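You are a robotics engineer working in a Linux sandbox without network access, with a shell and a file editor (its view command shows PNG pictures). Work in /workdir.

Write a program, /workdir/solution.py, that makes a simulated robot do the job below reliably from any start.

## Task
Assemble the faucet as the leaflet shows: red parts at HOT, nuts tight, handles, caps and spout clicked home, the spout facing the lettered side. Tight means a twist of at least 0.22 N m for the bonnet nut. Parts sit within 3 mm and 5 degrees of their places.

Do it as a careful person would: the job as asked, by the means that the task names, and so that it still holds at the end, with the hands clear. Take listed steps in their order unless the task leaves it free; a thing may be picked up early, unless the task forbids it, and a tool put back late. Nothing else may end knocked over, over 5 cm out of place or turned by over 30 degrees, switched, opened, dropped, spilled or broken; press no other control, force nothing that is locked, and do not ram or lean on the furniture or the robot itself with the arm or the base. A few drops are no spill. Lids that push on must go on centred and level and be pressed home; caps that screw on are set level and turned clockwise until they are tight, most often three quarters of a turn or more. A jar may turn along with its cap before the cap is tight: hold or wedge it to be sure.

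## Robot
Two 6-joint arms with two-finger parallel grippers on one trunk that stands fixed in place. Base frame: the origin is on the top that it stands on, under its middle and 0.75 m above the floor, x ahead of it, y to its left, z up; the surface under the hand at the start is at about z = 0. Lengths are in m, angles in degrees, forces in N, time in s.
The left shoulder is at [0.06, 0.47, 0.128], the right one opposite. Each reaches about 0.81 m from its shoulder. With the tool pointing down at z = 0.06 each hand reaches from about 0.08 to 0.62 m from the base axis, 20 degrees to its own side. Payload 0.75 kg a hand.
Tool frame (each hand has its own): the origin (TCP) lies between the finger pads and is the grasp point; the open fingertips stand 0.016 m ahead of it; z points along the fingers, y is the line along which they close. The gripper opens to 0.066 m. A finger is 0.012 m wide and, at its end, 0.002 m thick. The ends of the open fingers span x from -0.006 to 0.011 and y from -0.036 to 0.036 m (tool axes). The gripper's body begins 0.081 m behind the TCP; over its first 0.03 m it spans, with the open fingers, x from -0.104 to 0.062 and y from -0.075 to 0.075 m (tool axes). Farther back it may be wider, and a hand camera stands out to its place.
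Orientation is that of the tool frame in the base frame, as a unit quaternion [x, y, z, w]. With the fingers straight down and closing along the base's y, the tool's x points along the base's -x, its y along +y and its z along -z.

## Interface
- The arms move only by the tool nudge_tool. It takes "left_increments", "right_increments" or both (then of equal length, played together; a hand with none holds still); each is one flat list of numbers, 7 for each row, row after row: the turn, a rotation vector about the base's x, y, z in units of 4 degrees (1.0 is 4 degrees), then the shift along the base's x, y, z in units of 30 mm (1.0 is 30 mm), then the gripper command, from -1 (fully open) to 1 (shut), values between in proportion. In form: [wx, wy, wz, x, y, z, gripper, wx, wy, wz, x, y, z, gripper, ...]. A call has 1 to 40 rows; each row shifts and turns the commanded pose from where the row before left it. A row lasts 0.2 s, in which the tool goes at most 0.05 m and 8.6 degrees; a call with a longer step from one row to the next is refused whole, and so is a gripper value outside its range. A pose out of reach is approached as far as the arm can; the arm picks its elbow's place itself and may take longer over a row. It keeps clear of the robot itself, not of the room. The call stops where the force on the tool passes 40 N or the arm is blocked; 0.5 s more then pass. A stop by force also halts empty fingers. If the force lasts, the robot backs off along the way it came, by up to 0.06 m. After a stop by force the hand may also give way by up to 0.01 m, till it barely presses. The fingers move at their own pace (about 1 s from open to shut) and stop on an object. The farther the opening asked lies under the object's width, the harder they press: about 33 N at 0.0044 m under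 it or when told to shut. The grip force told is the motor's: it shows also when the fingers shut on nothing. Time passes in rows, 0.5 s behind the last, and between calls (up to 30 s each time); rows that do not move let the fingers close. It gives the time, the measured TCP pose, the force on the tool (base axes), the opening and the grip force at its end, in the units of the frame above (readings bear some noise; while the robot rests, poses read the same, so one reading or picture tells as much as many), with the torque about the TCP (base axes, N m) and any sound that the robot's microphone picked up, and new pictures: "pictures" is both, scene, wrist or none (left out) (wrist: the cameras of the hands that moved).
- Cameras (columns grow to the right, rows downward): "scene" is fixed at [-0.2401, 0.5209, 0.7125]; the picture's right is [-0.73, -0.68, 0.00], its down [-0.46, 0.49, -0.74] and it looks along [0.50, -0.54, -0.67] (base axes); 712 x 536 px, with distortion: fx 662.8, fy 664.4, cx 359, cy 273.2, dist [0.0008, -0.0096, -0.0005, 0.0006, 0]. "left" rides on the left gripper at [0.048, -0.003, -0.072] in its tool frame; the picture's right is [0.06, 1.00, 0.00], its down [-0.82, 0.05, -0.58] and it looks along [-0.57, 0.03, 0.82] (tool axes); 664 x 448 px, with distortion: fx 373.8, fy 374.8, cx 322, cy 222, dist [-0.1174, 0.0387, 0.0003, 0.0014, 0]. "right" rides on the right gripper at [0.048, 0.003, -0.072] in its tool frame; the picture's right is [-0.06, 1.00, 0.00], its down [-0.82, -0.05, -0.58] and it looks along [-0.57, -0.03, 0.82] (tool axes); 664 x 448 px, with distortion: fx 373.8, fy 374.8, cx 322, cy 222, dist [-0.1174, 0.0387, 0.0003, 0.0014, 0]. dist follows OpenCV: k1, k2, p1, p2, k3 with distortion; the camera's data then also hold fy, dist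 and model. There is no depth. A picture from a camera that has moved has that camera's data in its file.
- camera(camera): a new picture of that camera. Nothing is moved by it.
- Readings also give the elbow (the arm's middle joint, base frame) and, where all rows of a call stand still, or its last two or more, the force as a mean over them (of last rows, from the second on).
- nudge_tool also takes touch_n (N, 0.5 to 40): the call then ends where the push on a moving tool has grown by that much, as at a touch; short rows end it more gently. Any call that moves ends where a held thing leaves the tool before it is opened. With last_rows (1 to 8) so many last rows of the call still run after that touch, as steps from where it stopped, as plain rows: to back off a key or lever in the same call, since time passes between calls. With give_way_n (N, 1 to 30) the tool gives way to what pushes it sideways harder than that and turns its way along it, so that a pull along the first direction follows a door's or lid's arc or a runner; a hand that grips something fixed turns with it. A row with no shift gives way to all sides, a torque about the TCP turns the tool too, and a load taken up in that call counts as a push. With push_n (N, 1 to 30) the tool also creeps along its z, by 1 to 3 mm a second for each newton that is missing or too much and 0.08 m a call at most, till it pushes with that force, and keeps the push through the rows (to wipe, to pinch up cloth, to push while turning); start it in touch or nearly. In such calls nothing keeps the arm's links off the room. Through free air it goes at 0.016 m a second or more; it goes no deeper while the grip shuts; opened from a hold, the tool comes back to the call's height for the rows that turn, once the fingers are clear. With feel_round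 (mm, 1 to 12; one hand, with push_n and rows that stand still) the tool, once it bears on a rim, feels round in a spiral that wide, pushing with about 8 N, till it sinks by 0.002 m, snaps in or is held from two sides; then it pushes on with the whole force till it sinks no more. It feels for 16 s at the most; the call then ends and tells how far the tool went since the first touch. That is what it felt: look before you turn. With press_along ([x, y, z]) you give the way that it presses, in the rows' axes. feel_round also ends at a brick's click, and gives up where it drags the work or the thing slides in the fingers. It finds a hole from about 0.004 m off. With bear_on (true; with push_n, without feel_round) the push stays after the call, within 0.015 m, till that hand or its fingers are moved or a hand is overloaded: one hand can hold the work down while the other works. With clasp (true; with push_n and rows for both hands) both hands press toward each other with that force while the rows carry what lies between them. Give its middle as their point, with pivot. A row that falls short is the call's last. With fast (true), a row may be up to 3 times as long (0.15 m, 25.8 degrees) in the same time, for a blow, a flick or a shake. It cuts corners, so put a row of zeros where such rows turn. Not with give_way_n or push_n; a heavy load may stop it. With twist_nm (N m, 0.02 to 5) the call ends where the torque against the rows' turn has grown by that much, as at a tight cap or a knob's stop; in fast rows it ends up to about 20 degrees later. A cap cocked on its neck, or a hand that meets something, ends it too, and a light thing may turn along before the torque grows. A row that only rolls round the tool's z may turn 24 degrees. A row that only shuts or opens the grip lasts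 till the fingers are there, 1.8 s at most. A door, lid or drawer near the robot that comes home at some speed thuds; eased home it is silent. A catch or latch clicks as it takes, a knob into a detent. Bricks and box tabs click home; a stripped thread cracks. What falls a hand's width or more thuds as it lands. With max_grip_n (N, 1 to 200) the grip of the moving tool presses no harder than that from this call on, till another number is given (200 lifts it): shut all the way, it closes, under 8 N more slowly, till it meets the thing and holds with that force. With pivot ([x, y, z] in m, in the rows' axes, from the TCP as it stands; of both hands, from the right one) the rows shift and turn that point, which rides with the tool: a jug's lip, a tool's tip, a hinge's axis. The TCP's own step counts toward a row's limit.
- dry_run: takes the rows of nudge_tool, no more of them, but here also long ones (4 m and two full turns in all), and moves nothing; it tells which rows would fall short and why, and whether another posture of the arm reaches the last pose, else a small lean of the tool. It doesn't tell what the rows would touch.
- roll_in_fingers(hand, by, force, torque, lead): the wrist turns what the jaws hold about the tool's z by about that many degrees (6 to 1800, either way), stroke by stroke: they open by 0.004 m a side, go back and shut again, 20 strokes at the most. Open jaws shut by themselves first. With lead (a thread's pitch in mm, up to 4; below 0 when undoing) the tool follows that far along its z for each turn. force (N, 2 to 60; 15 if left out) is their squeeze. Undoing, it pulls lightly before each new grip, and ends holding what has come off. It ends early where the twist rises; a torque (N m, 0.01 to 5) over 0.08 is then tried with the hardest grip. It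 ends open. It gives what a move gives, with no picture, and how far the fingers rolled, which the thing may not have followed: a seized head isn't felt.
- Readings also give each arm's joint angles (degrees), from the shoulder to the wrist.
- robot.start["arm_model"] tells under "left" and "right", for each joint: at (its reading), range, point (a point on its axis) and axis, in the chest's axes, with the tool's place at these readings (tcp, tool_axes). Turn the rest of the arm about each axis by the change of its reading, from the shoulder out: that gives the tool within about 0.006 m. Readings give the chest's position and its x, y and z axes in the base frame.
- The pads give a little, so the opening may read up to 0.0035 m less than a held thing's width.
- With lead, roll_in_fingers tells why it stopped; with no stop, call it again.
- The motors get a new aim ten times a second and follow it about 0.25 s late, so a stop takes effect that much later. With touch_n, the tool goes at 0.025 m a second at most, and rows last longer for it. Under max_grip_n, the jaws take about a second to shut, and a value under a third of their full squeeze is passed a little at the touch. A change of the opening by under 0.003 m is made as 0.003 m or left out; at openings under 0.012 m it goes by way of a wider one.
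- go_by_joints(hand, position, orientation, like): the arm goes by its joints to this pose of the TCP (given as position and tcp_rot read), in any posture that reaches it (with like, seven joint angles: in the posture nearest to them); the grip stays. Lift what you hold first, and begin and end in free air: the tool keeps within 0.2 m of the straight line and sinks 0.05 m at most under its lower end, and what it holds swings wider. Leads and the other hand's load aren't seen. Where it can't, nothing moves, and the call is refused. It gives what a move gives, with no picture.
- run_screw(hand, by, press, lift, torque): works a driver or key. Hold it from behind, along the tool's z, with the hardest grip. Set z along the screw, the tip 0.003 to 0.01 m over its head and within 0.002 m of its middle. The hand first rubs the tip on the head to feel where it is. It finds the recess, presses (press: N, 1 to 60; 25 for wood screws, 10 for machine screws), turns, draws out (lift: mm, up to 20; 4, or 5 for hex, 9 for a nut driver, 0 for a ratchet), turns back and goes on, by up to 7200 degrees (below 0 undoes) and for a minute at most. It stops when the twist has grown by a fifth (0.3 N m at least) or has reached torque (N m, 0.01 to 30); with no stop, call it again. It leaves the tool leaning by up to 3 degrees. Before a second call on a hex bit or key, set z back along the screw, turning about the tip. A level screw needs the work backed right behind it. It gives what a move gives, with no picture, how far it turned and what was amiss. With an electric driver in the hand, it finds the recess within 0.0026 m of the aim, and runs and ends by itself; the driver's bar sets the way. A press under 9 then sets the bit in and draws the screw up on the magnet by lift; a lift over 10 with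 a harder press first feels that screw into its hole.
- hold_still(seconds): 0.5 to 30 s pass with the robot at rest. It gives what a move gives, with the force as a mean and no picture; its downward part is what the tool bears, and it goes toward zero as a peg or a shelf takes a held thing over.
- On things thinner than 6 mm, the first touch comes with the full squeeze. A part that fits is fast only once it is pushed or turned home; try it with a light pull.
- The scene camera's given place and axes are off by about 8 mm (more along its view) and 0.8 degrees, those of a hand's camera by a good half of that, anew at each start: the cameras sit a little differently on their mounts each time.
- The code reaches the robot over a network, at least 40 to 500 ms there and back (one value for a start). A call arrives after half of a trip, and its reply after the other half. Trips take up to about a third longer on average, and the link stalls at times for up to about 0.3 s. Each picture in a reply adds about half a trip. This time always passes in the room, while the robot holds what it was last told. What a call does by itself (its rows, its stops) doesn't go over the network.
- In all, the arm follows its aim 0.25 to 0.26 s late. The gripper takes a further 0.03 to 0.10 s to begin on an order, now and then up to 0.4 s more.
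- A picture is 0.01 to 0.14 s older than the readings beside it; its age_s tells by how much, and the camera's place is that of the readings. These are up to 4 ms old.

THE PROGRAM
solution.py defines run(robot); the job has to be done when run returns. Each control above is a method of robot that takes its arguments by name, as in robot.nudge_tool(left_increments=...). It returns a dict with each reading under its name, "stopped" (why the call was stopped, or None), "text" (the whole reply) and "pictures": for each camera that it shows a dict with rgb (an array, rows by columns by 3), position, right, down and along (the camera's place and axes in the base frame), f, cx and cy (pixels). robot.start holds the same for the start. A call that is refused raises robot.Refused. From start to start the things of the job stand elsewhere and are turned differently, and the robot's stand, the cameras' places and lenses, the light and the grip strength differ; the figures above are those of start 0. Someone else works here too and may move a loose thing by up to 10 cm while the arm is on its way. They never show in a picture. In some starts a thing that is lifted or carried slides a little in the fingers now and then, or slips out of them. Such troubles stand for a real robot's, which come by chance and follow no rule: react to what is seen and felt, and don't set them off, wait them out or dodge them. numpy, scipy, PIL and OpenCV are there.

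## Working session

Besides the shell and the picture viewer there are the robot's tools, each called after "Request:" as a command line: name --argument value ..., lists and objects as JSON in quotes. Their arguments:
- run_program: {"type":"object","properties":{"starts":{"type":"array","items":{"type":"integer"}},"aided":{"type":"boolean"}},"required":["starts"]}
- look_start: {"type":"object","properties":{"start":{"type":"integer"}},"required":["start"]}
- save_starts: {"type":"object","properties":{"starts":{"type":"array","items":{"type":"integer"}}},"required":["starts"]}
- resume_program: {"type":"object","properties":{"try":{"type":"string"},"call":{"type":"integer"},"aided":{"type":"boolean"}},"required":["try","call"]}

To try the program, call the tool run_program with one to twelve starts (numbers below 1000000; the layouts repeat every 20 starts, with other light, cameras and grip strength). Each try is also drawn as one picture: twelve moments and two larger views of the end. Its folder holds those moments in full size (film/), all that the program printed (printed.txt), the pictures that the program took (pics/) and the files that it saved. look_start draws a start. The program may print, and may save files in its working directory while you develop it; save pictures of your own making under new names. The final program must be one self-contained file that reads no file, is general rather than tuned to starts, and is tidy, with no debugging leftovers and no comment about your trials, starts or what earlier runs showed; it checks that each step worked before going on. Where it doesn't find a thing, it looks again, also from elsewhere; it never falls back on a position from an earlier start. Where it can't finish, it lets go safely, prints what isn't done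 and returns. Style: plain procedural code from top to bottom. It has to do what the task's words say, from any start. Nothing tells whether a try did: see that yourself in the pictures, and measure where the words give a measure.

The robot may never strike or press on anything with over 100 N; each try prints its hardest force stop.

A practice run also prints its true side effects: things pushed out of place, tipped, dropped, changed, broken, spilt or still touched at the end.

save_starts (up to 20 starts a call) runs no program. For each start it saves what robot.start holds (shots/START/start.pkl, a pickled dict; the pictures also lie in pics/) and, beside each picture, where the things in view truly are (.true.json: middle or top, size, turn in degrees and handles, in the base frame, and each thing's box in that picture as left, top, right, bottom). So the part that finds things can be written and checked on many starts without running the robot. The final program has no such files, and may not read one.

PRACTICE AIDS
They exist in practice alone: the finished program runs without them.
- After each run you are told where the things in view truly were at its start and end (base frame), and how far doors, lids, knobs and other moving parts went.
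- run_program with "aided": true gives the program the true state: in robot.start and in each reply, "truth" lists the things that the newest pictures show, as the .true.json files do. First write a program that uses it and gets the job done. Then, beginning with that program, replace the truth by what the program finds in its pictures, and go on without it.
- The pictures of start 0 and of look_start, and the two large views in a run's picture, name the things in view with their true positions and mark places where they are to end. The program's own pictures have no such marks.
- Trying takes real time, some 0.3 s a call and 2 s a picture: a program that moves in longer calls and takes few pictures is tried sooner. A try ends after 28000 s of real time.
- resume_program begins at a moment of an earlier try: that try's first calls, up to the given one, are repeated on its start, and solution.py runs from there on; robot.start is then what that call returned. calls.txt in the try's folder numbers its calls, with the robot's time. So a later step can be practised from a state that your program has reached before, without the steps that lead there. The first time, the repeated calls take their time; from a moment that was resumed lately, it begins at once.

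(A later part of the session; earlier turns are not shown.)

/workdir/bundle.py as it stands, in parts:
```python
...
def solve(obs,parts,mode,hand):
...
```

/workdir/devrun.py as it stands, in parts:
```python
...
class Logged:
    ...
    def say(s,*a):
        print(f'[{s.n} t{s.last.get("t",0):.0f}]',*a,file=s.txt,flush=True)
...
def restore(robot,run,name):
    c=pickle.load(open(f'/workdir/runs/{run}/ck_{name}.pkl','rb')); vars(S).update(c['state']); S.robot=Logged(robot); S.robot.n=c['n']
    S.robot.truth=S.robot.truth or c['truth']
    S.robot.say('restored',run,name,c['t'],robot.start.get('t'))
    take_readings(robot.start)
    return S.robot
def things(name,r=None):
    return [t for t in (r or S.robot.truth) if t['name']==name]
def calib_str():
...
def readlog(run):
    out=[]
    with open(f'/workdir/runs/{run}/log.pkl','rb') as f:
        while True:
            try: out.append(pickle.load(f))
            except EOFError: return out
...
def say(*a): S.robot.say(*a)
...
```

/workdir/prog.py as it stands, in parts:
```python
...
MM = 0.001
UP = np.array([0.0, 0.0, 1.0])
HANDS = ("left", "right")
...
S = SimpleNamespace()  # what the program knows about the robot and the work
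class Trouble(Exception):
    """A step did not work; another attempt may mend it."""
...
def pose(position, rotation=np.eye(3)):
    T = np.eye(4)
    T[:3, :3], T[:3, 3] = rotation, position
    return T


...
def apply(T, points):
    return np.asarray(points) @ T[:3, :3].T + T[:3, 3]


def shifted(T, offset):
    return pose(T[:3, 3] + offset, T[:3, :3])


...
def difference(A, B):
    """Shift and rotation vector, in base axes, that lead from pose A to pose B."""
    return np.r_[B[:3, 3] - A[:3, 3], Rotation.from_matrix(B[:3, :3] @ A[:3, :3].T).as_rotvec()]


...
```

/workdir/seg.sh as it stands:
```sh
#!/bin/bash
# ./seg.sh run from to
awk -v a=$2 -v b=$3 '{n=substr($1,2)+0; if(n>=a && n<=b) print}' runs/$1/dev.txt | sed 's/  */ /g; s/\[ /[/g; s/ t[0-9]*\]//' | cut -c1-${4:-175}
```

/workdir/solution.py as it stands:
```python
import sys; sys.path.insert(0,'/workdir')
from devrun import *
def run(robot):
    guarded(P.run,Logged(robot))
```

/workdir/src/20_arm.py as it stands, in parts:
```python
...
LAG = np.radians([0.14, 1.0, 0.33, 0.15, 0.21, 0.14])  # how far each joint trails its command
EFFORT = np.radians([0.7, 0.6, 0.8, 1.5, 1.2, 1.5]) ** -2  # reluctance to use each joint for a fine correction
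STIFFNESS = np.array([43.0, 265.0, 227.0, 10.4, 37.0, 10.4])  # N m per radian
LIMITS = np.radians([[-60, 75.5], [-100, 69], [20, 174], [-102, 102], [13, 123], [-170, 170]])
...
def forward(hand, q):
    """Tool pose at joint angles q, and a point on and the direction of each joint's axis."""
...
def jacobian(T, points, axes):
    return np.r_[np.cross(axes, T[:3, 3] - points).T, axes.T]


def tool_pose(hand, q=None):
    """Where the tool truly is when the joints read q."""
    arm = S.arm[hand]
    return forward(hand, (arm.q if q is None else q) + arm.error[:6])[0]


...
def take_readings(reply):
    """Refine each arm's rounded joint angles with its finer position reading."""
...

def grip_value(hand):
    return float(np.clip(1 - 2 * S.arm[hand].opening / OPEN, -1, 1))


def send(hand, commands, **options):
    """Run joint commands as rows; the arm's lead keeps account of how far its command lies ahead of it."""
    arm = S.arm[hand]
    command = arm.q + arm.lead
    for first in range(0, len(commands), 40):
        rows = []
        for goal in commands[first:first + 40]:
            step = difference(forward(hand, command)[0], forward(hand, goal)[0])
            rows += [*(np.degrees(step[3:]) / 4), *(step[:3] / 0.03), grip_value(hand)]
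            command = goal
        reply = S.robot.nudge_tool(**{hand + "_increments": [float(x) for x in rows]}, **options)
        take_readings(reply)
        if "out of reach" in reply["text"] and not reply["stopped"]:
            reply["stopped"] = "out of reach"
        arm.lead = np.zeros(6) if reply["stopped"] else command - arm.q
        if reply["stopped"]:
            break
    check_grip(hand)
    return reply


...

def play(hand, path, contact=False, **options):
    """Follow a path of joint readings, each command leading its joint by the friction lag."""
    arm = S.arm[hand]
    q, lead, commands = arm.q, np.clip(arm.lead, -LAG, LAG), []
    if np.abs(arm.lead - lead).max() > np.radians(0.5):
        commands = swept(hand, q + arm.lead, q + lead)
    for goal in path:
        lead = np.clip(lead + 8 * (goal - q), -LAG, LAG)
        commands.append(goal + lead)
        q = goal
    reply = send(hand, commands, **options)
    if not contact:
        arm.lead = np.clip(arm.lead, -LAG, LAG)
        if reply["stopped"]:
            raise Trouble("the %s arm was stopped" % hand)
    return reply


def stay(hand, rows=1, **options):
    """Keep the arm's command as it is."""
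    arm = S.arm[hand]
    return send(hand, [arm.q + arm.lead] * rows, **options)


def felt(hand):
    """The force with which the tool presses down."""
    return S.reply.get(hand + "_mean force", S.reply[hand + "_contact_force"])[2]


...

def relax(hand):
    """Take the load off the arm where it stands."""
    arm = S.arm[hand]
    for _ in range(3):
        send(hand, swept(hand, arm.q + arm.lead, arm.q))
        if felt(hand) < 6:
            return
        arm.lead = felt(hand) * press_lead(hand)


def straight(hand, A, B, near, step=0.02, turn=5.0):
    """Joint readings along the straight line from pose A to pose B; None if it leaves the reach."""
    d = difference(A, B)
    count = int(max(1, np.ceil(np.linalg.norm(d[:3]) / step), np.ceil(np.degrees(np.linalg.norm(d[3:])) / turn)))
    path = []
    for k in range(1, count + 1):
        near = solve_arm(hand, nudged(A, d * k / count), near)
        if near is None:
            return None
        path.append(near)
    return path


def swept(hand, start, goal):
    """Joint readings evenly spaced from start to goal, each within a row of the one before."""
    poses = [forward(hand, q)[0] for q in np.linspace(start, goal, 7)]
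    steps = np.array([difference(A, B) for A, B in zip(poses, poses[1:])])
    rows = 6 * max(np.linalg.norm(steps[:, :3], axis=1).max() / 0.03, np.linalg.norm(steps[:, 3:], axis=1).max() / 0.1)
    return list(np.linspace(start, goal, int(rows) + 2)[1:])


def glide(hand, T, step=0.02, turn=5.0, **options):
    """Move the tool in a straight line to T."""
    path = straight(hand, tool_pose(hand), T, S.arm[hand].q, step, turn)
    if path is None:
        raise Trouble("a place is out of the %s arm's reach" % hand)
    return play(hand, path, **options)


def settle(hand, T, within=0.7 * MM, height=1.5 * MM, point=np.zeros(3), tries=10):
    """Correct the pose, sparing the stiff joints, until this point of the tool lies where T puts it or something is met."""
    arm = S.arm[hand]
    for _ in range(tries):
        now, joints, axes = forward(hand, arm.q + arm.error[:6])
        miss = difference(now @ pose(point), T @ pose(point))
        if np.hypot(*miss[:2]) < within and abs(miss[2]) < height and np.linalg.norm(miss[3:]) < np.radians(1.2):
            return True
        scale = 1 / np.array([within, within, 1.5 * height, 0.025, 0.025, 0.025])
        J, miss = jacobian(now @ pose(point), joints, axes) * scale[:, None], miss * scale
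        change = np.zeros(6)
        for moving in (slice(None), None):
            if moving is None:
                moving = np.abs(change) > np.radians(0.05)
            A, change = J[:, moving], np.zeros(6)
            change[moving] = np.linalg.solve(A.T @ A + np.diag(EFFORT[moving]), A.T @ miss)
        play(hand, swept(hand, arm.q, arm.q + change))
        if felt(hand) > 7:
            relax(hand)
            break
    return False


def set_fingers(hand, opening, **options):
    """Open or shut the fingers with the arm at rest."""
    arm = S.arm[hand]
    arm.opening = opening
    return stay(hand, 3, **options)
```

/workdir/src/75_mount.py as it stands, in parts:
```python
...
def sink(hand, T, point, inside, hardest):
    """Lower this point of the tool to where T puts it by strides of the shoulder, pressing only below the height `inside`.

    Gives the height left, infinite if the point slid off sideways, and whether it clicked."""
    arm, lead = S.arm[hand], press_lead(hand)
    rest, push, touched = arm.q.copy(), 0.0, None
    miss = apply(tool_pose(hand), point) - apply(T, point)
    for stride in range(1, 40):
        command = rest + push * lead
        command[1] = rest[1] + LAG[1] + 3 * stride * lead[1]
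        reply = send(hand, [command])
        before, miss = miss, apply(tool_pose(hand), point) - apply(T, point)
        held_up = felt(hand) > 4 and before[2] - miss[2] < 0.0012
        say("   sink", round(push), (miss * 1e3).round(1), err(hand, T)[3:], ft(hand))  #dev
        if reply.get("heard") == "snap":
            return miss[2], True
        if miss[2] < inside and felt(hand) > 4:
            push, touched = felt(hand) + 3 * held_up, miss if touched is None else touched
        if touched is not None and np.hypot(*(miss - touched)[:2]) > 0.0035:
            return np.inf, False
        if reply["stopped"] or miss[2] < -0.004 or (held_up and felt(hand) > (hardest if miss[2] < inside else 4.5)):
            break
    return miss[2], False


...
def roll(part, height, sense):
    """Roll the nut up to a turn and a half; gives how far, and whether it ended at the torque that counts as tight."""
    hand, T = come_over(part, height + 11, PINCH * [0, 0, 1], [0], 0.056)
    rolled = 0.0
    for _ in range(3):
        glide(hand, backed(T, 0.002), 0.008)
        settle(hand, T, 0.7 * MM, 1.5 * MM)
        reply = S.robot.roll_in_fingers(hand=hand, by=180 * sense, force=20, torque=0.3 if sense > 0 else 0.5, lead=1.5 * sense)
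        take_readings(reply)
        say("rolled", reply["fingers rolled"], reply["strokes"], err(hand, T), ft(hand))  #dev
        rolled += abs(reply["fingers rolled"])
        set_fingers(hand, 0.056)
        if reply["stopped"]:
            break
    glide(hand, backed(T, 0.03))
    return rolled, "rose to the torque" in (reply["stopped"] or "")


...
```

View /workdir/tmp/a.png

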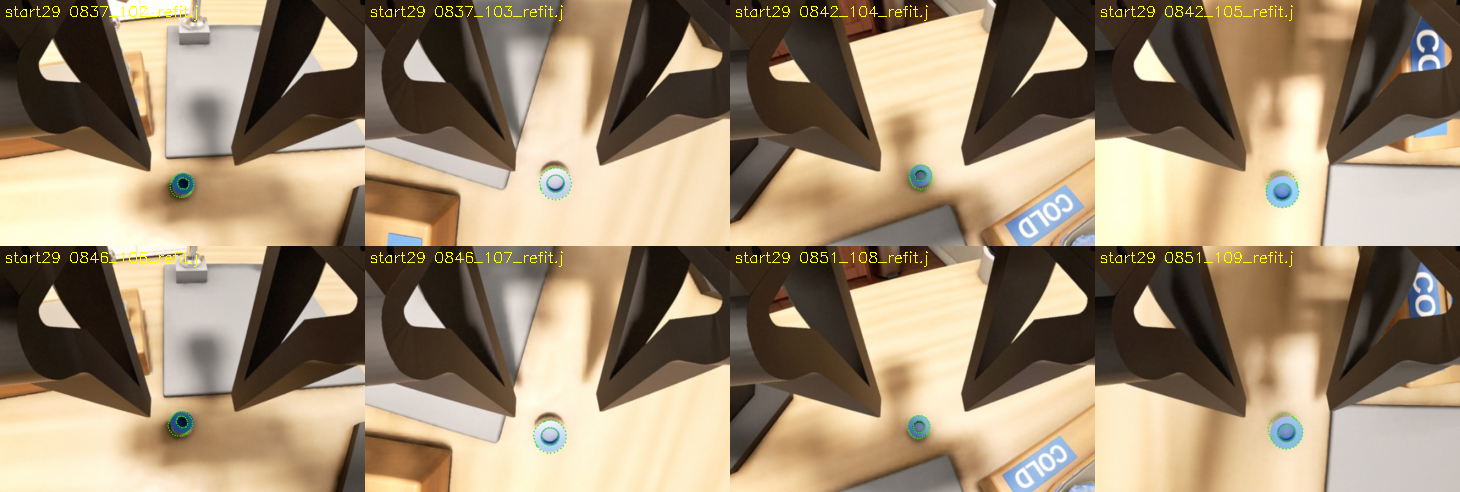

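```bash
cd /workdir && cp -r src bak/src_026 && python3 - <<'EOF'
import re
def sub(f,a,b):
    s=open('/workdir/src/'+f).read(); assert s.count(a)==1,(f,a,s.count(a)); open('/workdir/src/'+f,'w').write(s.replace(a,b))
def between(f,a,b,new):
    s=open('/workdir/src/'+f).read(); i=s.index(a); j=s.index(b,i); open('/workdir/src/'+f,'w').write(s[:i]+new+s[j:])
f='20_arm.py'
between(f,'LAG = ','EFFORT','''SAG = np.radians([0, -3.15, -0.55, -7.8, -6.25, 0])  # how far each command must lead its joint, per metre of the hand's lever
DRAG = np.radians([[0.14, 0.31, 0.38, 0.1, 0.22, 0.18], [0, 1.85, 0, 0, 0, 0]])  # the same for friction: fixed and per metre
''')
sub(f,'np.array([43.0, 265.0, 227.0, 10.4, 37.0, 10.4])','np.array([160.0, 300.0, 340.0, 54.0, 140.0, 50.0])')
sub(f,'''def grip_value(hand):''','''def leads(hand, q):
    """How far each joint's command must lead it to bear the arm's weight, and how much more to overcome friction."""
    T, joints, axes = forward(hand, q)
    lever = (np.cross(UP, apply(T, -0.12 * UP) - joints) * axes).sum(1)
    return SAG * lever, DRAG[0] + DRAG[1] * np.abs(lever)


def grip_value(hand):''')
sub(f,'arm.lead = np.zeros(6) if reply["stopped"] else command - arm.q','arm.lead = leads(hand, arm.q)[0] if reply["stopped"] else command - arm.q')
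between(f,'def play(','def stay(','''def play(hand, path, contact=False, **options):
    """Follow a path of joint readings, each command leading its joint against weight and friction."""
    arm = S.arm[hand]
    q, commands = arm.q, []
    sag, drag = leads(hand, q)
    slack = np.clip(arm.lead - sag, -drag, drag)
    if np.abs(arm.lead - sag - slack).max() > np.radians(0.5):
        commands = swept(hand, q + arm.lead, q + sag + slack)
    for goal in path:
        sag, drag = leads(hand, goal)
        slack, q = np.clip(slack + 8 * (goal - q), -drag, drag), goal
        commands.append(goal + sag + slack)
    reply = send(hand, commands, **options)
    if reply["stopped"] and not contact:
        raise Trouble("the %s arm was stopped" % hand)
    if not reply["stopped"] and np.linalg.norm(reply[hand + "_contact_force"]) < 6.5:
        arm.lead = sag + slack
    return reply


''')
between(f,'def stay(','def felt(','''def stay(hand, rows=1, **options):
    """Keep the arm's command as it is."""
    arm = S.arm[hand]
    lead = arm.lead
    reply = send(hand, [arm.q + lead] * rows, **options)
    return reply


'''.replace('''    lead = arm.lead
    reply = send(hand, [arm.q + lead] * rows, **options)
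    return reply
''','''    return send(hand, [arm.q + arm.lead] * rows, **options)
'''))
between(f,'def relax(','def straight(','''def relax(hand):
    """Take the load off the arm where it stands."""
    arm = S.arm[hand]
    for spare in (0.8, 1.1, 1.4):
        sag, drag = leads(hand, arm.q)
        send(hand, swept(hand, arm.q + arm.lead, arm.q + sag - spare * drag * [0, 1, 1, 0, 0, 0]))
        if felt(hand) < 4:
            return


''')
between(f,'def settle(','def set_fingers(','''def settle(hand, T, within=0.7 * MM, height=1.5 * MM, point=np.zeros(3), tries=10):
    """Correct the pose, sparing the stiff joints, until this point of the tool lies where T puts it; False if something is met."""
    arm = S.arm[hand]
    for _ in range(tries):
        now, joints, axes = forward(hand, arm.q + arm.error[:6])
        miss = difference(now @ pose(point), T @ pose(point))
        if np.hypot(*miss[:2]) < within and abs(miss[2]) < height and np.linalg.norm(miss[3:]) < np.radians(1.2):
            break
        scale = 1 / np.array([within, within, 1.5 * height, 0.025, 0.025, 0.025])
        J, miss = jacobian(now @ pose(point), joints, axes) * scale[:, None], miss * scale
        change = np.zeros(6)
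        for moving in (slice(None), None):
            if moving is None:
                moving = np.abs(change) > np.radians(0.05)
            A, change = J[:, moving], np.zeros(6)
            change[moving] = np.linalg.solve(A.T @ A + np.diag(EFFORT[moving]), A.T @ miss)
        play(hand, swept(hand, arm.q, arm.q + change))
        if felt(hand) > 6:
            relax(hand)
            return False
    return True


def creep(hand, T, point=np.zeros(3), stage=0.008):
    """Go straight to T in short stages, each aimed anew; False if something is met."""
    way = apply(T, point) - apply(tool_pose(hand), point)
    for share in np.linspace(1, 0, int(np.linalg.norm(way) / stage) + 2)[1:]:
        glide(hand, shifted(T, -share * way))
        if felt(hand) > 6:
            relax(hand)
            return False
    return True


''')
sub('55_calib.py','''    take_readings(robot.start)
''','''    take_readings(robot.start)
    for hand in HANDS:
        S.arm[hand].lead = leads(hand, S.arm[hand].q)[0]
''')
f='75_mount.py'
sub(f,'''    rest, push, touched = arm.q.copy(), 0.0, None
''','''    sag, drag = leads(hand, arm.q)
    rest, push, touched = arm.q + sag, 0.0, None
''')
sub(f,'rest[1] + LAG[1] + 3 * stride','rest[1] + drag[1] + 3 * stride')
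sub(f,'''        take_readings(reply)
        say("rolled"''','''        take_readings(reply)
        S.arm[hand].lead = leads(hand, S.arm[hand].q)[0]
        say("rolled"''')
EOF
grep -n "LAG" src/*.py; python3 - <<'EOF'
import sys,glob; sys.path.insert(0,'/workdir')
from devrun import *
from collections import Counter
c=Counter()
for r in sorted(glob.glob('/workdir/runs/026_*')):
    run=r.split('/')[-1]; L=readlog(run); txt=open(r+'/dev.txt').read().splitlines()
    sinks={int(l[1:].split()[0]) for l in txt if ' sink ' in l}
    for d in L:
        if d.get('heard'): c[(str(d['heard'])[:30],d['n'] in sinks)]+=1
        if d.get('heard')=='snap' and d['n'] not in sinks: print(run,d['n'],d['call'])
print(c)
EOF
./seg.sh 026_start27 750 817 130 | grep -v " sink 0 " | tail -22
```

```text
Counter({('snap', True): 41, ('thud', False): 4, ('pop', False): 2})
[778 sink 13 [-1.4 0.3 1.1] [0.33 0.26 -0.42] F[9.6 13.7 11.6] M[0.21 -0.14 -0.03] w19.3 g32.6
[779 sink 15 [-1.4 0.4 1. ] [0.39 0.36 -0.65] F[12.4 15.1 14.9] M[0.2 -0.15 0.01] w19.3 g32.8
[780 sink 18 [-1.4 0.3 0.6] [0.38 0.44 -0.68] F[11.5 14.7 16.3] M[0.42 -0.28 0.03] w19.3 g32.9
[781 sink 19 [-1.5 0.4 0.3] [0.52 0.72 -0.77] F[13.8 16.5 16.4] M[0.49 -0.31 0.02] w19.3 g32.9
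[782 sink 19 [-1.5 0.4 0.1] [0.53 0.77 -0.79] F[13.7 16.7 20.1] M[0.3 -0.18 -0.04] w19.3 g33.0
[783 sink 23 [-1.6 0.2 -0.1] [0.59 0.93 -1. ] F[15.8 21.2 19.9] M[0.52 -0.3 0.03] w19.3 g33.0
[784 sink 23 [-1.6 0.1 -0.5] [0.57 1.02 -1.26] F[16.4 19.8 21.7] M[0.39 -0.24 -0.04] w19.3 g32.8
[785 sink 25 [-1.7 0.3 -0.7] [0.59 1.05 -1.29] F[16.8 19.8 23.1] M[0.52 -0.36 0.01] w19.3 g33.1
[786 sink 26 [-1.9 0.3 -1. ] [0.58 1.14 -1.31] F[17.7 20.9 23.7] M[0.49 -0.31 -0.01] w19.3 g32.7
[787 >> nudge_tool stopped in row 1 (right hand): the force on the tool passed its limit at 41 N (the reading None
[787 sink 27 [-1.3 -0.5 -1.4] [0.38 1.03 -1.36] F[1. 1.3 1.6] M[-0.14 0.07 0. ] w19.3 g33.2
[794 body 0.86 308 marks 172 179 [0.95 -0.31 0.07 0.01 -0.03 -0.61]
[794 measure handle 0.6 [-0.08 -0.71 0.38 0.06 -1.58 -3.41] [91, 87, 54, -13, -39, -41] TRUTH d[-0. -1.3 -0. ] tilt 0 yaw 86.0
[796 body 0.89 82 marks 30 32 [-0.41 -0.61 -0.01 -0.01 -0. -0.02]
[808 sink 7 [-0.1 -1. 1.2] [-0.34 0.1 0.16] F[1.5 1.4 12.7] M[0.02 -0.08 0. ] w0.0 g23.4
[809 sink 16 [-0.5 -1.6 1.1] [-0.59 -0. 0.14] F[4.5 7.9 16.5] M[0.17 -0.04 -0.02] w0.0 g23.3
[810 sink 20 [-2.4 -3.6 0.5] [-0.77 0.14 0.17] F[5.7 10. 18.8] M[0.23 -0.08 -0.05] w0.0 g24.0
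[817 body 0.88 360 marks 193 206 [0.45 0.4 0.04 -0. -0.03 -0.03]
[817 measure handle 0.71 [-0.36 -0.44 0.05 -0.37 -1.26 -3.62] [127, 132, 72, -30, -34, -41] TRUTH d[-0. -1.3 0. ] tilt 0 yaw 86.0
[817 RESULT handle cold False 0.1 1.4 -3.6
[817 TROUBLE the handle does not sit right mount < attempt
[817 PLAN handle cold right 4.3 tilt 9 at [308. -76. 96.] to None
```

```bash
cd /workdir; ls; wc -l src/*; cat build.sh; cat src/10_geom.py src/20_arm.py
```

```text
__pycache__
bak
bodyfit.py
build.sh
bundle.py
c.sh
dev.py
devrun.py
fit1.py
fit2.py
fit3.py
fit4.py
fitshape.py
kin.py
last.sh
leadlib.py
m.sh
offline.py
pics
plot.py
prog.py
runs
seg.sh
shots
solution.py
solution_dev.py
src
start0
stiff.py
sum.sh
tmp
tools_mosaic.py
vis.py
   90 src/10_geom.py
  270 src/20_arm.py
  141 src/30_see.py
  178 src/40_body.py
  129 src/45_parts.py
  176 src/50_paths.py
   40 src/55_calib.py
  224 src/60_find.py
  167 src/65_plan.py
  170 src/70_grasp.py
  229 src/75_mount.py
  181 src/90_main.py
 1995 total
#!/bin/bash
cd /workdir; cat src/[0-9]*.py > prog.py
if [ "$1" = final ]; then grep -v '#dev$' prog.py > solution.py; fi
from types import SimpleNamespace

import cv2
import numpy as np
from scipy.spatial.transform import Rotation

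MM = 0.001
UP = np.array([0.0, 0.0, 1.0])
HANDS = ("left", "right")
SIDE = {"left": 1, "right": -1}
S = SimpleNamespace()  # what the program knows about the robot and the work


class Trouble(Exception):
    """A step did not work; another attempt may mend it."""


# ---------------------------------------------------------------- geometry

def unit(v):
    v = np.asarray(v, float)
    return v / (np.linalg.norm(v, axis=-1, keepdims=True) + 1e-12)


def spin(axis, degrees):
    """Rotation matrix about an axis."""
    x, y, z = unit(axis)
    k = np.array([[0, -z, y], [z, 0, -x], [-y, x, 0]])
    a = np.radians(degrees)
    return np.eye(3) + np.sin(a) * k + (1 - np.cos(a)) * k @ k


def pose(position, rotation=np.eye(3)):
    T = np.eye(4)
    T[:3, :3], T[:3, 3] = rotation, position
    return T


def inverse(T):
    return pose(-T[:3, :3].T @ T[:3, 3], T[:3, :3].T)


def apply(T, points):
    return np.asarray(points) @ T[:3, :3].T + T[:3, 3]


def shifted(T, offset):
    return pose(T[:3, 3] + offset, T[:3, :3])


def twist(x):
    """Pose from a shift and a rotation vector."""
    return pose(x[:3], Rotation.from_rotvec(x[3:]).as_matrix())


def difference(A, B):
    """Shift and rotation vector, in base axes, that lead from pose A to pose B."""
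    return np.r_[B[:3, 3] - A[:3, 3], Rotation.from_matrix(B[:3, :3] @ A[:3, :3].T).as_rotvec()]


def nudged(T, x):
    """T shifted, and turned about its own origin, in base axes."""
    return pose(T[:3, 3] + x[:3], Rotation.from_rotvec(x[3:]).as_matrix() @ T[:3, :3])


def angle(a, b):
    return np.degrees(np.arccos(np.clip(unit(a) @ unit(b), -1, 1)))


def swing(a, b):
    """The smallest rotation that turns direction a into direction b."""
    axis = np.cross(a, b)
    if np.linalg.norm(axis) < 1e-9:
        axis = np.cross(a, [0.3, 0.9, 0.1])
    return spin(axis, angle(a, b))


def heading(v):
    return np.degrees(np.arctan2(v[1], v[0]))


def wrapped(degrees, period=360.0):
    return (degrees + period / 2) % period - period / 2


def facing(yaw, pitch=0.0):
    """Tool pointing down with its camera looking along yaw; pitch raises the fingers that way."""
    return spin(UP, yaw) @ spin([0, 1, 0], 180.0 - pitch)


# ---------------------------------------------------------------- the arms

JOINTS = [0, 1, 3, 4, 5, 6]
SAG = np.radians([0, -3.15, -0.55, -7.8, -6.25, 0])  # how far each command must lead its joint, per metre of the hand's lever
DRAG = np.radians([[0.14, 0.31, 0.38, 0.1, 0.22, 0.18], [0, 1.85, 0, 0, 0, 0]])  # the same for friction: fixed and per metre
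EFFORT = np.radians([0.7, 0.6, 0.8, 1.5, 1.2, 1.5]) ** -2  # reluctance to use each joint for a fine correction
STIFFNESS = np.array([160.0, 300.0, 340.0, 54.0, 140.0, 50.0])  # N m per radian
LIMITS = np.radians([[-60, 75.5], [-100, 69], [20, 174], [-102, 102], [13, 123], [-170, 170]])
CRANK = np.arctan2(0.0595, 0.3)  # the elbow's offset from the upper arm's line
OPEN = 0.066


def load_arm(start, hand):
    """Joint axes, limits and camera mount of one arm, with an empty calibration."""
    model, chest = start["arm_model"][hand], np.array(start["chest position"])
    axes = unit(np.array(model["axis"])[JOINTS])
    tool = Rotation.from_matrix(np.array(model["tool_axes"]).T).as_matrix()
    cross = np.array([[[0, -z, y], [z, 0, -x], [-y, x, 0]] for x, y, z in axes])
    picture = start["pictures"][hand]
    camera = np.array([picture["right"], picture["down"], picture["along"]]).T
    arm = SimpleNamespace(
        zero=np.radians(model["at"])[JOINTS], limits=np.radians(model["range"])[JOINTS],
        points=np.array(model["point"])[JOINTS] + chest, axes=axes, cross=cross, square=cross @ cross,
        tool=pose(np.array(model["tcp"]) + chest, tool), error=np.zeros(12), lead=np.zeros(6),
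        opening=OPEN, held=None, grip=np.eye(4), first_grip=np.eye(4))
    arm.q = arm.zero.copy()
    arm.mount = inverse(arm.tool) @ pose(picture["position"], Rotation.from_matrix(camera).as_matrix())
    return arm


def forward(hand, q):
    """Tool pose at joint angles q, and a point on and the direction of each joint's axis."""
    arm = S.arm[hand]
    a = (q - arm.zero)[:, None, None]
    turns = np.eye(3) + np.sin(a) * arm.cross + (1 - np.cos(a)) * arm.square
    R, t = np.eye(3), np.zeros(3)
    points, axes = np.empty((6, 3)), np.empty((6, 3))
    for i in range(6):
        points[i], axes[i] = R @ arm.points[i] + t, R @ arm.axes[i]
        R = R @ turns[i]
        t = points[i] - R @ arm.points[i]
    return pose(t, R) @ arm.tool, points, axes


def jacobian(T, points, axes):
    return np.r_[np.cross(axes, T[:3, 3] - points).T, axes.T]


def tool_pose(hand, q=None):
    """Where the tool truly is when the joints read q."""
    arm = S.arm[hand]
    return forward(hand, (arm.q if q is None else q) + arm.error[:6])[0]


def camera_mount(hand):
    arm = S.arm[hand]
    return arm.mount @ twist(arm.error[6:])


def solve_arm(hand, T, near):
    """Joint readings near the given ones that truly put the tool at T; None if there are none."""
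    arm = S.arm[hand]
    q = near + arm.error[:6]
    for _ in range(25):
        F, points, axes = forward(hand, q)
        miss = difference(F, T)
        if np.abs(miss).max() < 2e-5:
            q = q - arm.error[:6]
            inside = (q > arm.limits[:, 0] + 0.05) & (q < arm.limits[:, 1] - 0.05)
            return q if inside.all() and q[2] > np.radians(20) else None
        J = jacobian(F, points, axes)
        step = np.linalg.solve(J.T @ J + 1e-5 * np.eye(6), J.T @ miss)
        q = q + step * min(1.0, 0.5 / np.abs(step).max())
    return None


def postures(hand, poses):
    """For a stack of tool poses: joint readings with the elbow up, which of them the arm can take, elbows and wrists."""
    arm = S.arm[hand]
    shoulder, sense = arm.points[1], arm.axes[0, 2]
    upper, fore, tool = np.linalg.norm(np.diff([shoulder, arm.points[2], arm.points[4], arm.tool[:3, 3]], axis=0), axis=1)
    wrist = poses[:, :3, 3] - tool * poses[:, :3, 2]
    x, y, z = (wrist - shoulder).T
    bearing, slope, span = np.arctan2(y, x), np.arctan2(np.hypot(x, y), z), np.sqrt(x * x + y * y + z * z)
    first = slope - np.arccos(np.clip((upper ** 2 + span ** 2 - fore ** 2) / (2 * upper * span), -1, 1))
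    second = slope + np.arccos(np.clip((fore ** 2 + span ** 2 - upper ** 2) / (2 * fore * span), -1, 1))
    elbow = shoulder + upper * np.c_[np.sin(first) * np.cos(bearing), np.sin(first) * np.sin(bearing), np.cos(first)]
    M = Rotation.from_euler("ZY", np.c_[bearing, second]).as_matrix().transpose(0, 2, 1) @ poses[:, :3, :3]
    q = np.c_[sense * bearing, first - CRANK, second - first + CRANK, sense * np.arctan2(M[:, 1, 2], M[:, 0, 2]),
              np.arccos(np.clip(M[:, 2, 2], -1, 1)), sense * np.arctan2(M[:, 2, 1], -M[:, 2, 0])] - arm.error[:6]
    return q, (span < 0.598) & (q > LIMITS[:, 0]).all(1) & (q < LIMITS[:, 1]).all(1), elbow, wrist


def posture(hand, T):
    """Joint readings for one tool pose; None if it is out of reach."""
    q, possible = postures(hand, T[None])[:2]
    return q[0] if possible[0] else None


def take_readings(reply):
    """Refine each arm's rounded joint angles with its finer position reading."""
    S.reply = reply
    for hand, arm in S.arm.items():
        q = np.radians(reply[hand + "_joint angles"])[JOINTS]
        T = pose(reply[hand + "_position"], Rotation.from_quat(reply[hand + "_tcp_rot"]).as_matrix())
        F, points, axes = forward(hand, q)
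        J, weight = jacobian(F, points, axes), np.array([30.0, 30.0, 30.0, 0.7, 0.7, 0.7])
        arm.q = q + np.linalg.solve(J.T * weight @ J + np.eye(6), J.T * weight @ difference(F, T))
        arm.width = reply[hand + "_grip_width"]


def leads(hand, q):
    """How far each joint's command must lead it to bear the arm's weight, and how much more to overcome friction."""
    T, joints, axes = forward(hand, q)
    lever = (np.cross(UP, apply(T, -0.12 * UP) - joints) * axes).sum(1)
    return SAG * lever, DRAG[0] + DRAG[1] * np.abs(lever)


def grip_value(hand):
    return float(np.clip(1 - 2 * S.arm[hand].opening / OPEN, -1, 1))


def send(hand, commands, **options):
    """Run joint commands as rows; the arm's lead keeps account of how far its command lies ahead of it."""
    arm = S.arm[hand]
    command = arm.q + arm.lead
    for first in range(0, len(commands), 40):
        rows = []
        for goal in commands[first:first + 40]:
            step = difference(forward(hand, command)[0], forward(hand, goal)[0])
            rows += [*(np.degrees(step[3:]) / 4), *(step[:3] / 0.03), grip_value(hand)]
            command = goal
        reply = S.robot.nudge_tool(**{hand + "_increments": [float(x) for x in rows]}, **options)
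        take_readings(reply)
        if "out of reach" in reply["text"] and not reply["stopped"]:
            reply["stopped"] = "out of reach"
        arm.lead = leads(hand, arm.q)[0] if reply["stopped"] else command - arm.q
        if reply["stopped"]:
            break
    check_grip(hand)
    return reply


def check_grip(hand):
    """Notice when a part has slipped out of the fingers."""
    arm = S.arm[hand]
    part = arm.held
    if part is not None and (arm.width < 3 * MM or "left the" in (S.reply["stopped"] or "")):
        part.pose, arm.held = tool_pose(hand) @ arm.grip, None
        forget(part)
        raise Trouble("the %s slipped out of the fingers" % name_of(part))


def play(hand, path, contact=False, **options):
    """Follow a path of joint readings, each command leading its joint against weight and friction."""
    arm = S.arm[hand]
    q, commands = arm.q, []
    sag, drag = leads(hand, q)
    slack = np.clip(arm.lead - sag, -drag, drag)
    if np.abs(arm.lead - sag - slack).max() > np.radians(0.5):
        commands = swept(hand, q + arm.lead, q + sag + slack)
    for goal in path:
        sag, drag = leads(hand, goal)
        slack, q = np.clip(slack + 8 * (goal - q), -drag, drag), goal
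        commands.append(goal + sag + slack)
    reply = send(hand, commands, **options)
    if reply["stopped"] and not contact:
        raise Trouble("the %s arm was stopped" % hand)
    if not reply["stopped"] and np.linalg.norm(reply[hand + "_contact_force"]) < 6.5:
        arm.lead = sag + slack
    return reply


def stay(hand, rows=1, **options):
    """Keep the arm's command as it is."""
    arm = S.arm[hand]
    return send(hand, [arm.q + arm.lead] * rows, **options)


def felt(hand):
    """The force with which the tool presses down."""
    return S.reply.get(hand + "_mean force", S.reply[hand + "_contact_force"])[2]


def press_lead(hand):
    """How far each joint's command must lead it for each newton with which the tool presses down."""
    arm = S.arm[hand]
    return -jacobian(*forward(hand, arm.q + arm.error[:6]))[2] / STIFFNESS


def relax(hand):
    """Take the load off the arm where it stands."""
    arm = S.arm[hand]
    for spare in (0.8, 1.1, 1.4):
        sag, drag = leads(hand, arm.q)
        send(hand, swept(hand, arm.q + arm.lead, arm.q + sag - spare * drag * [0, 1, 1, 0, 0, 0]))
        if felt(hand) < 4:
            return


def straight(hand, A, B, near, step=0.02, turn=5.0):
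    """Joint readings along the straight line from pose A to pose B; None if it leaves the reach."""
    d = difference(A, B)
    count = int(max(1, np.ceil(np.linalg.norm(d[:3]) / step), np.ceil(np.degrees(np.linalg.norm(d[3:])) / turn)))
    path = []
    for k in range(1, count + 1):
        near = solve_arm(hand, nudged(A, d * k / count), near)
        if near is None:
            return None
        path.append(near)
    return path


def swept(hand, start, goal):
    """Joint readings evenly spaced from start to goal, each within a row of the one before."""
    poses = [forward(hand, q)[0] for q in np.linspace(start, goal, 7)]
    steps = np.array([difference(A, B) for A, B in zip(poses, poses[1:])])
    rows = 6 * max(np.linalg.norm(steps[:, :3], axis=1).max() / 0.03, np.linalg.norm(steps[:, 3:], axis=1).max() / 0.1)
    return list(np.linspace(start, goal, int(rows) + 2)[1:])


def glide(hand, T, step=0.02, turn=5.0, **options):
    """Move the tool in a straight line to T."""
    path = straight(hand, tool_pose(hand), T, S.arm[hand].q, step, turn)
    if path is None:
        raise Trouble("a place is out of the %s arm's reach" % hand)
    return play(hand, path, **options)


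def settle(hand, T, within=0.7 * MM, height=1.5 * MM, point=np.zeros(3), tries=10):
    """Correct the pose, sparing the stiff joints, until this point of the tool lies where T puts it; False if something is met."""
    arm = S.arm[hand]
    for _ in range(tries):
        now, joints, axes = forward(hand, arm.q + arm.error[:6])
        miss = difference(now @ pose(point), T @ pose(point))
        if np.hypot(*miss[:2]) < within and abs(miss[2]) < height and np.linalg.norm(miss[3:]) < np.radians(1.2):
            break
        scale = 1 / np.array([within, within, 1.5 * height, 0.025, 0.025, 0.025])
        J, miss = jacobian(now @ pose(point), joints, axes) * scale[:, None], miss * scale
        change = np.zeros(6)
        for moving in (slice(None), None):
            if moving is None:
                moving = np.abs(change) > np.radians(0.05)
            A, change = J[:, moving], np.zeros(6)
            change[moving] = np.linalg.solve(A.T @ A + np.diag(EFFORT[moving]), A.T @ miss)
        play(hand, swept(hand, arm.q, arm.q + change))
        if felt(hand) > 6:
            relax(hand)
            return False
    return True


def creep(hand, T, point=np.zeros(3), stage=0.008):
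    """Go straight to T in short stages, each aimed anew; False if something is met."""
    way = apply(T, point) - apply(tool_pose(hand), point)
    for share in np.linspace(1, 0, int(np.linalg.norm(way) / stage) + 2)[1:]:
        glide(hand, shifted(T, -share * way))
        if felt(hand) > 6:
            relax(hand)
            return False
    return True


def set_fingers(hand, opening, **options):
    """Open or shut the fingers with the arm at rest."""
    arm = S.arm[hand]
    arm.opening = opening
    return stay(hand, 3, **options)
```

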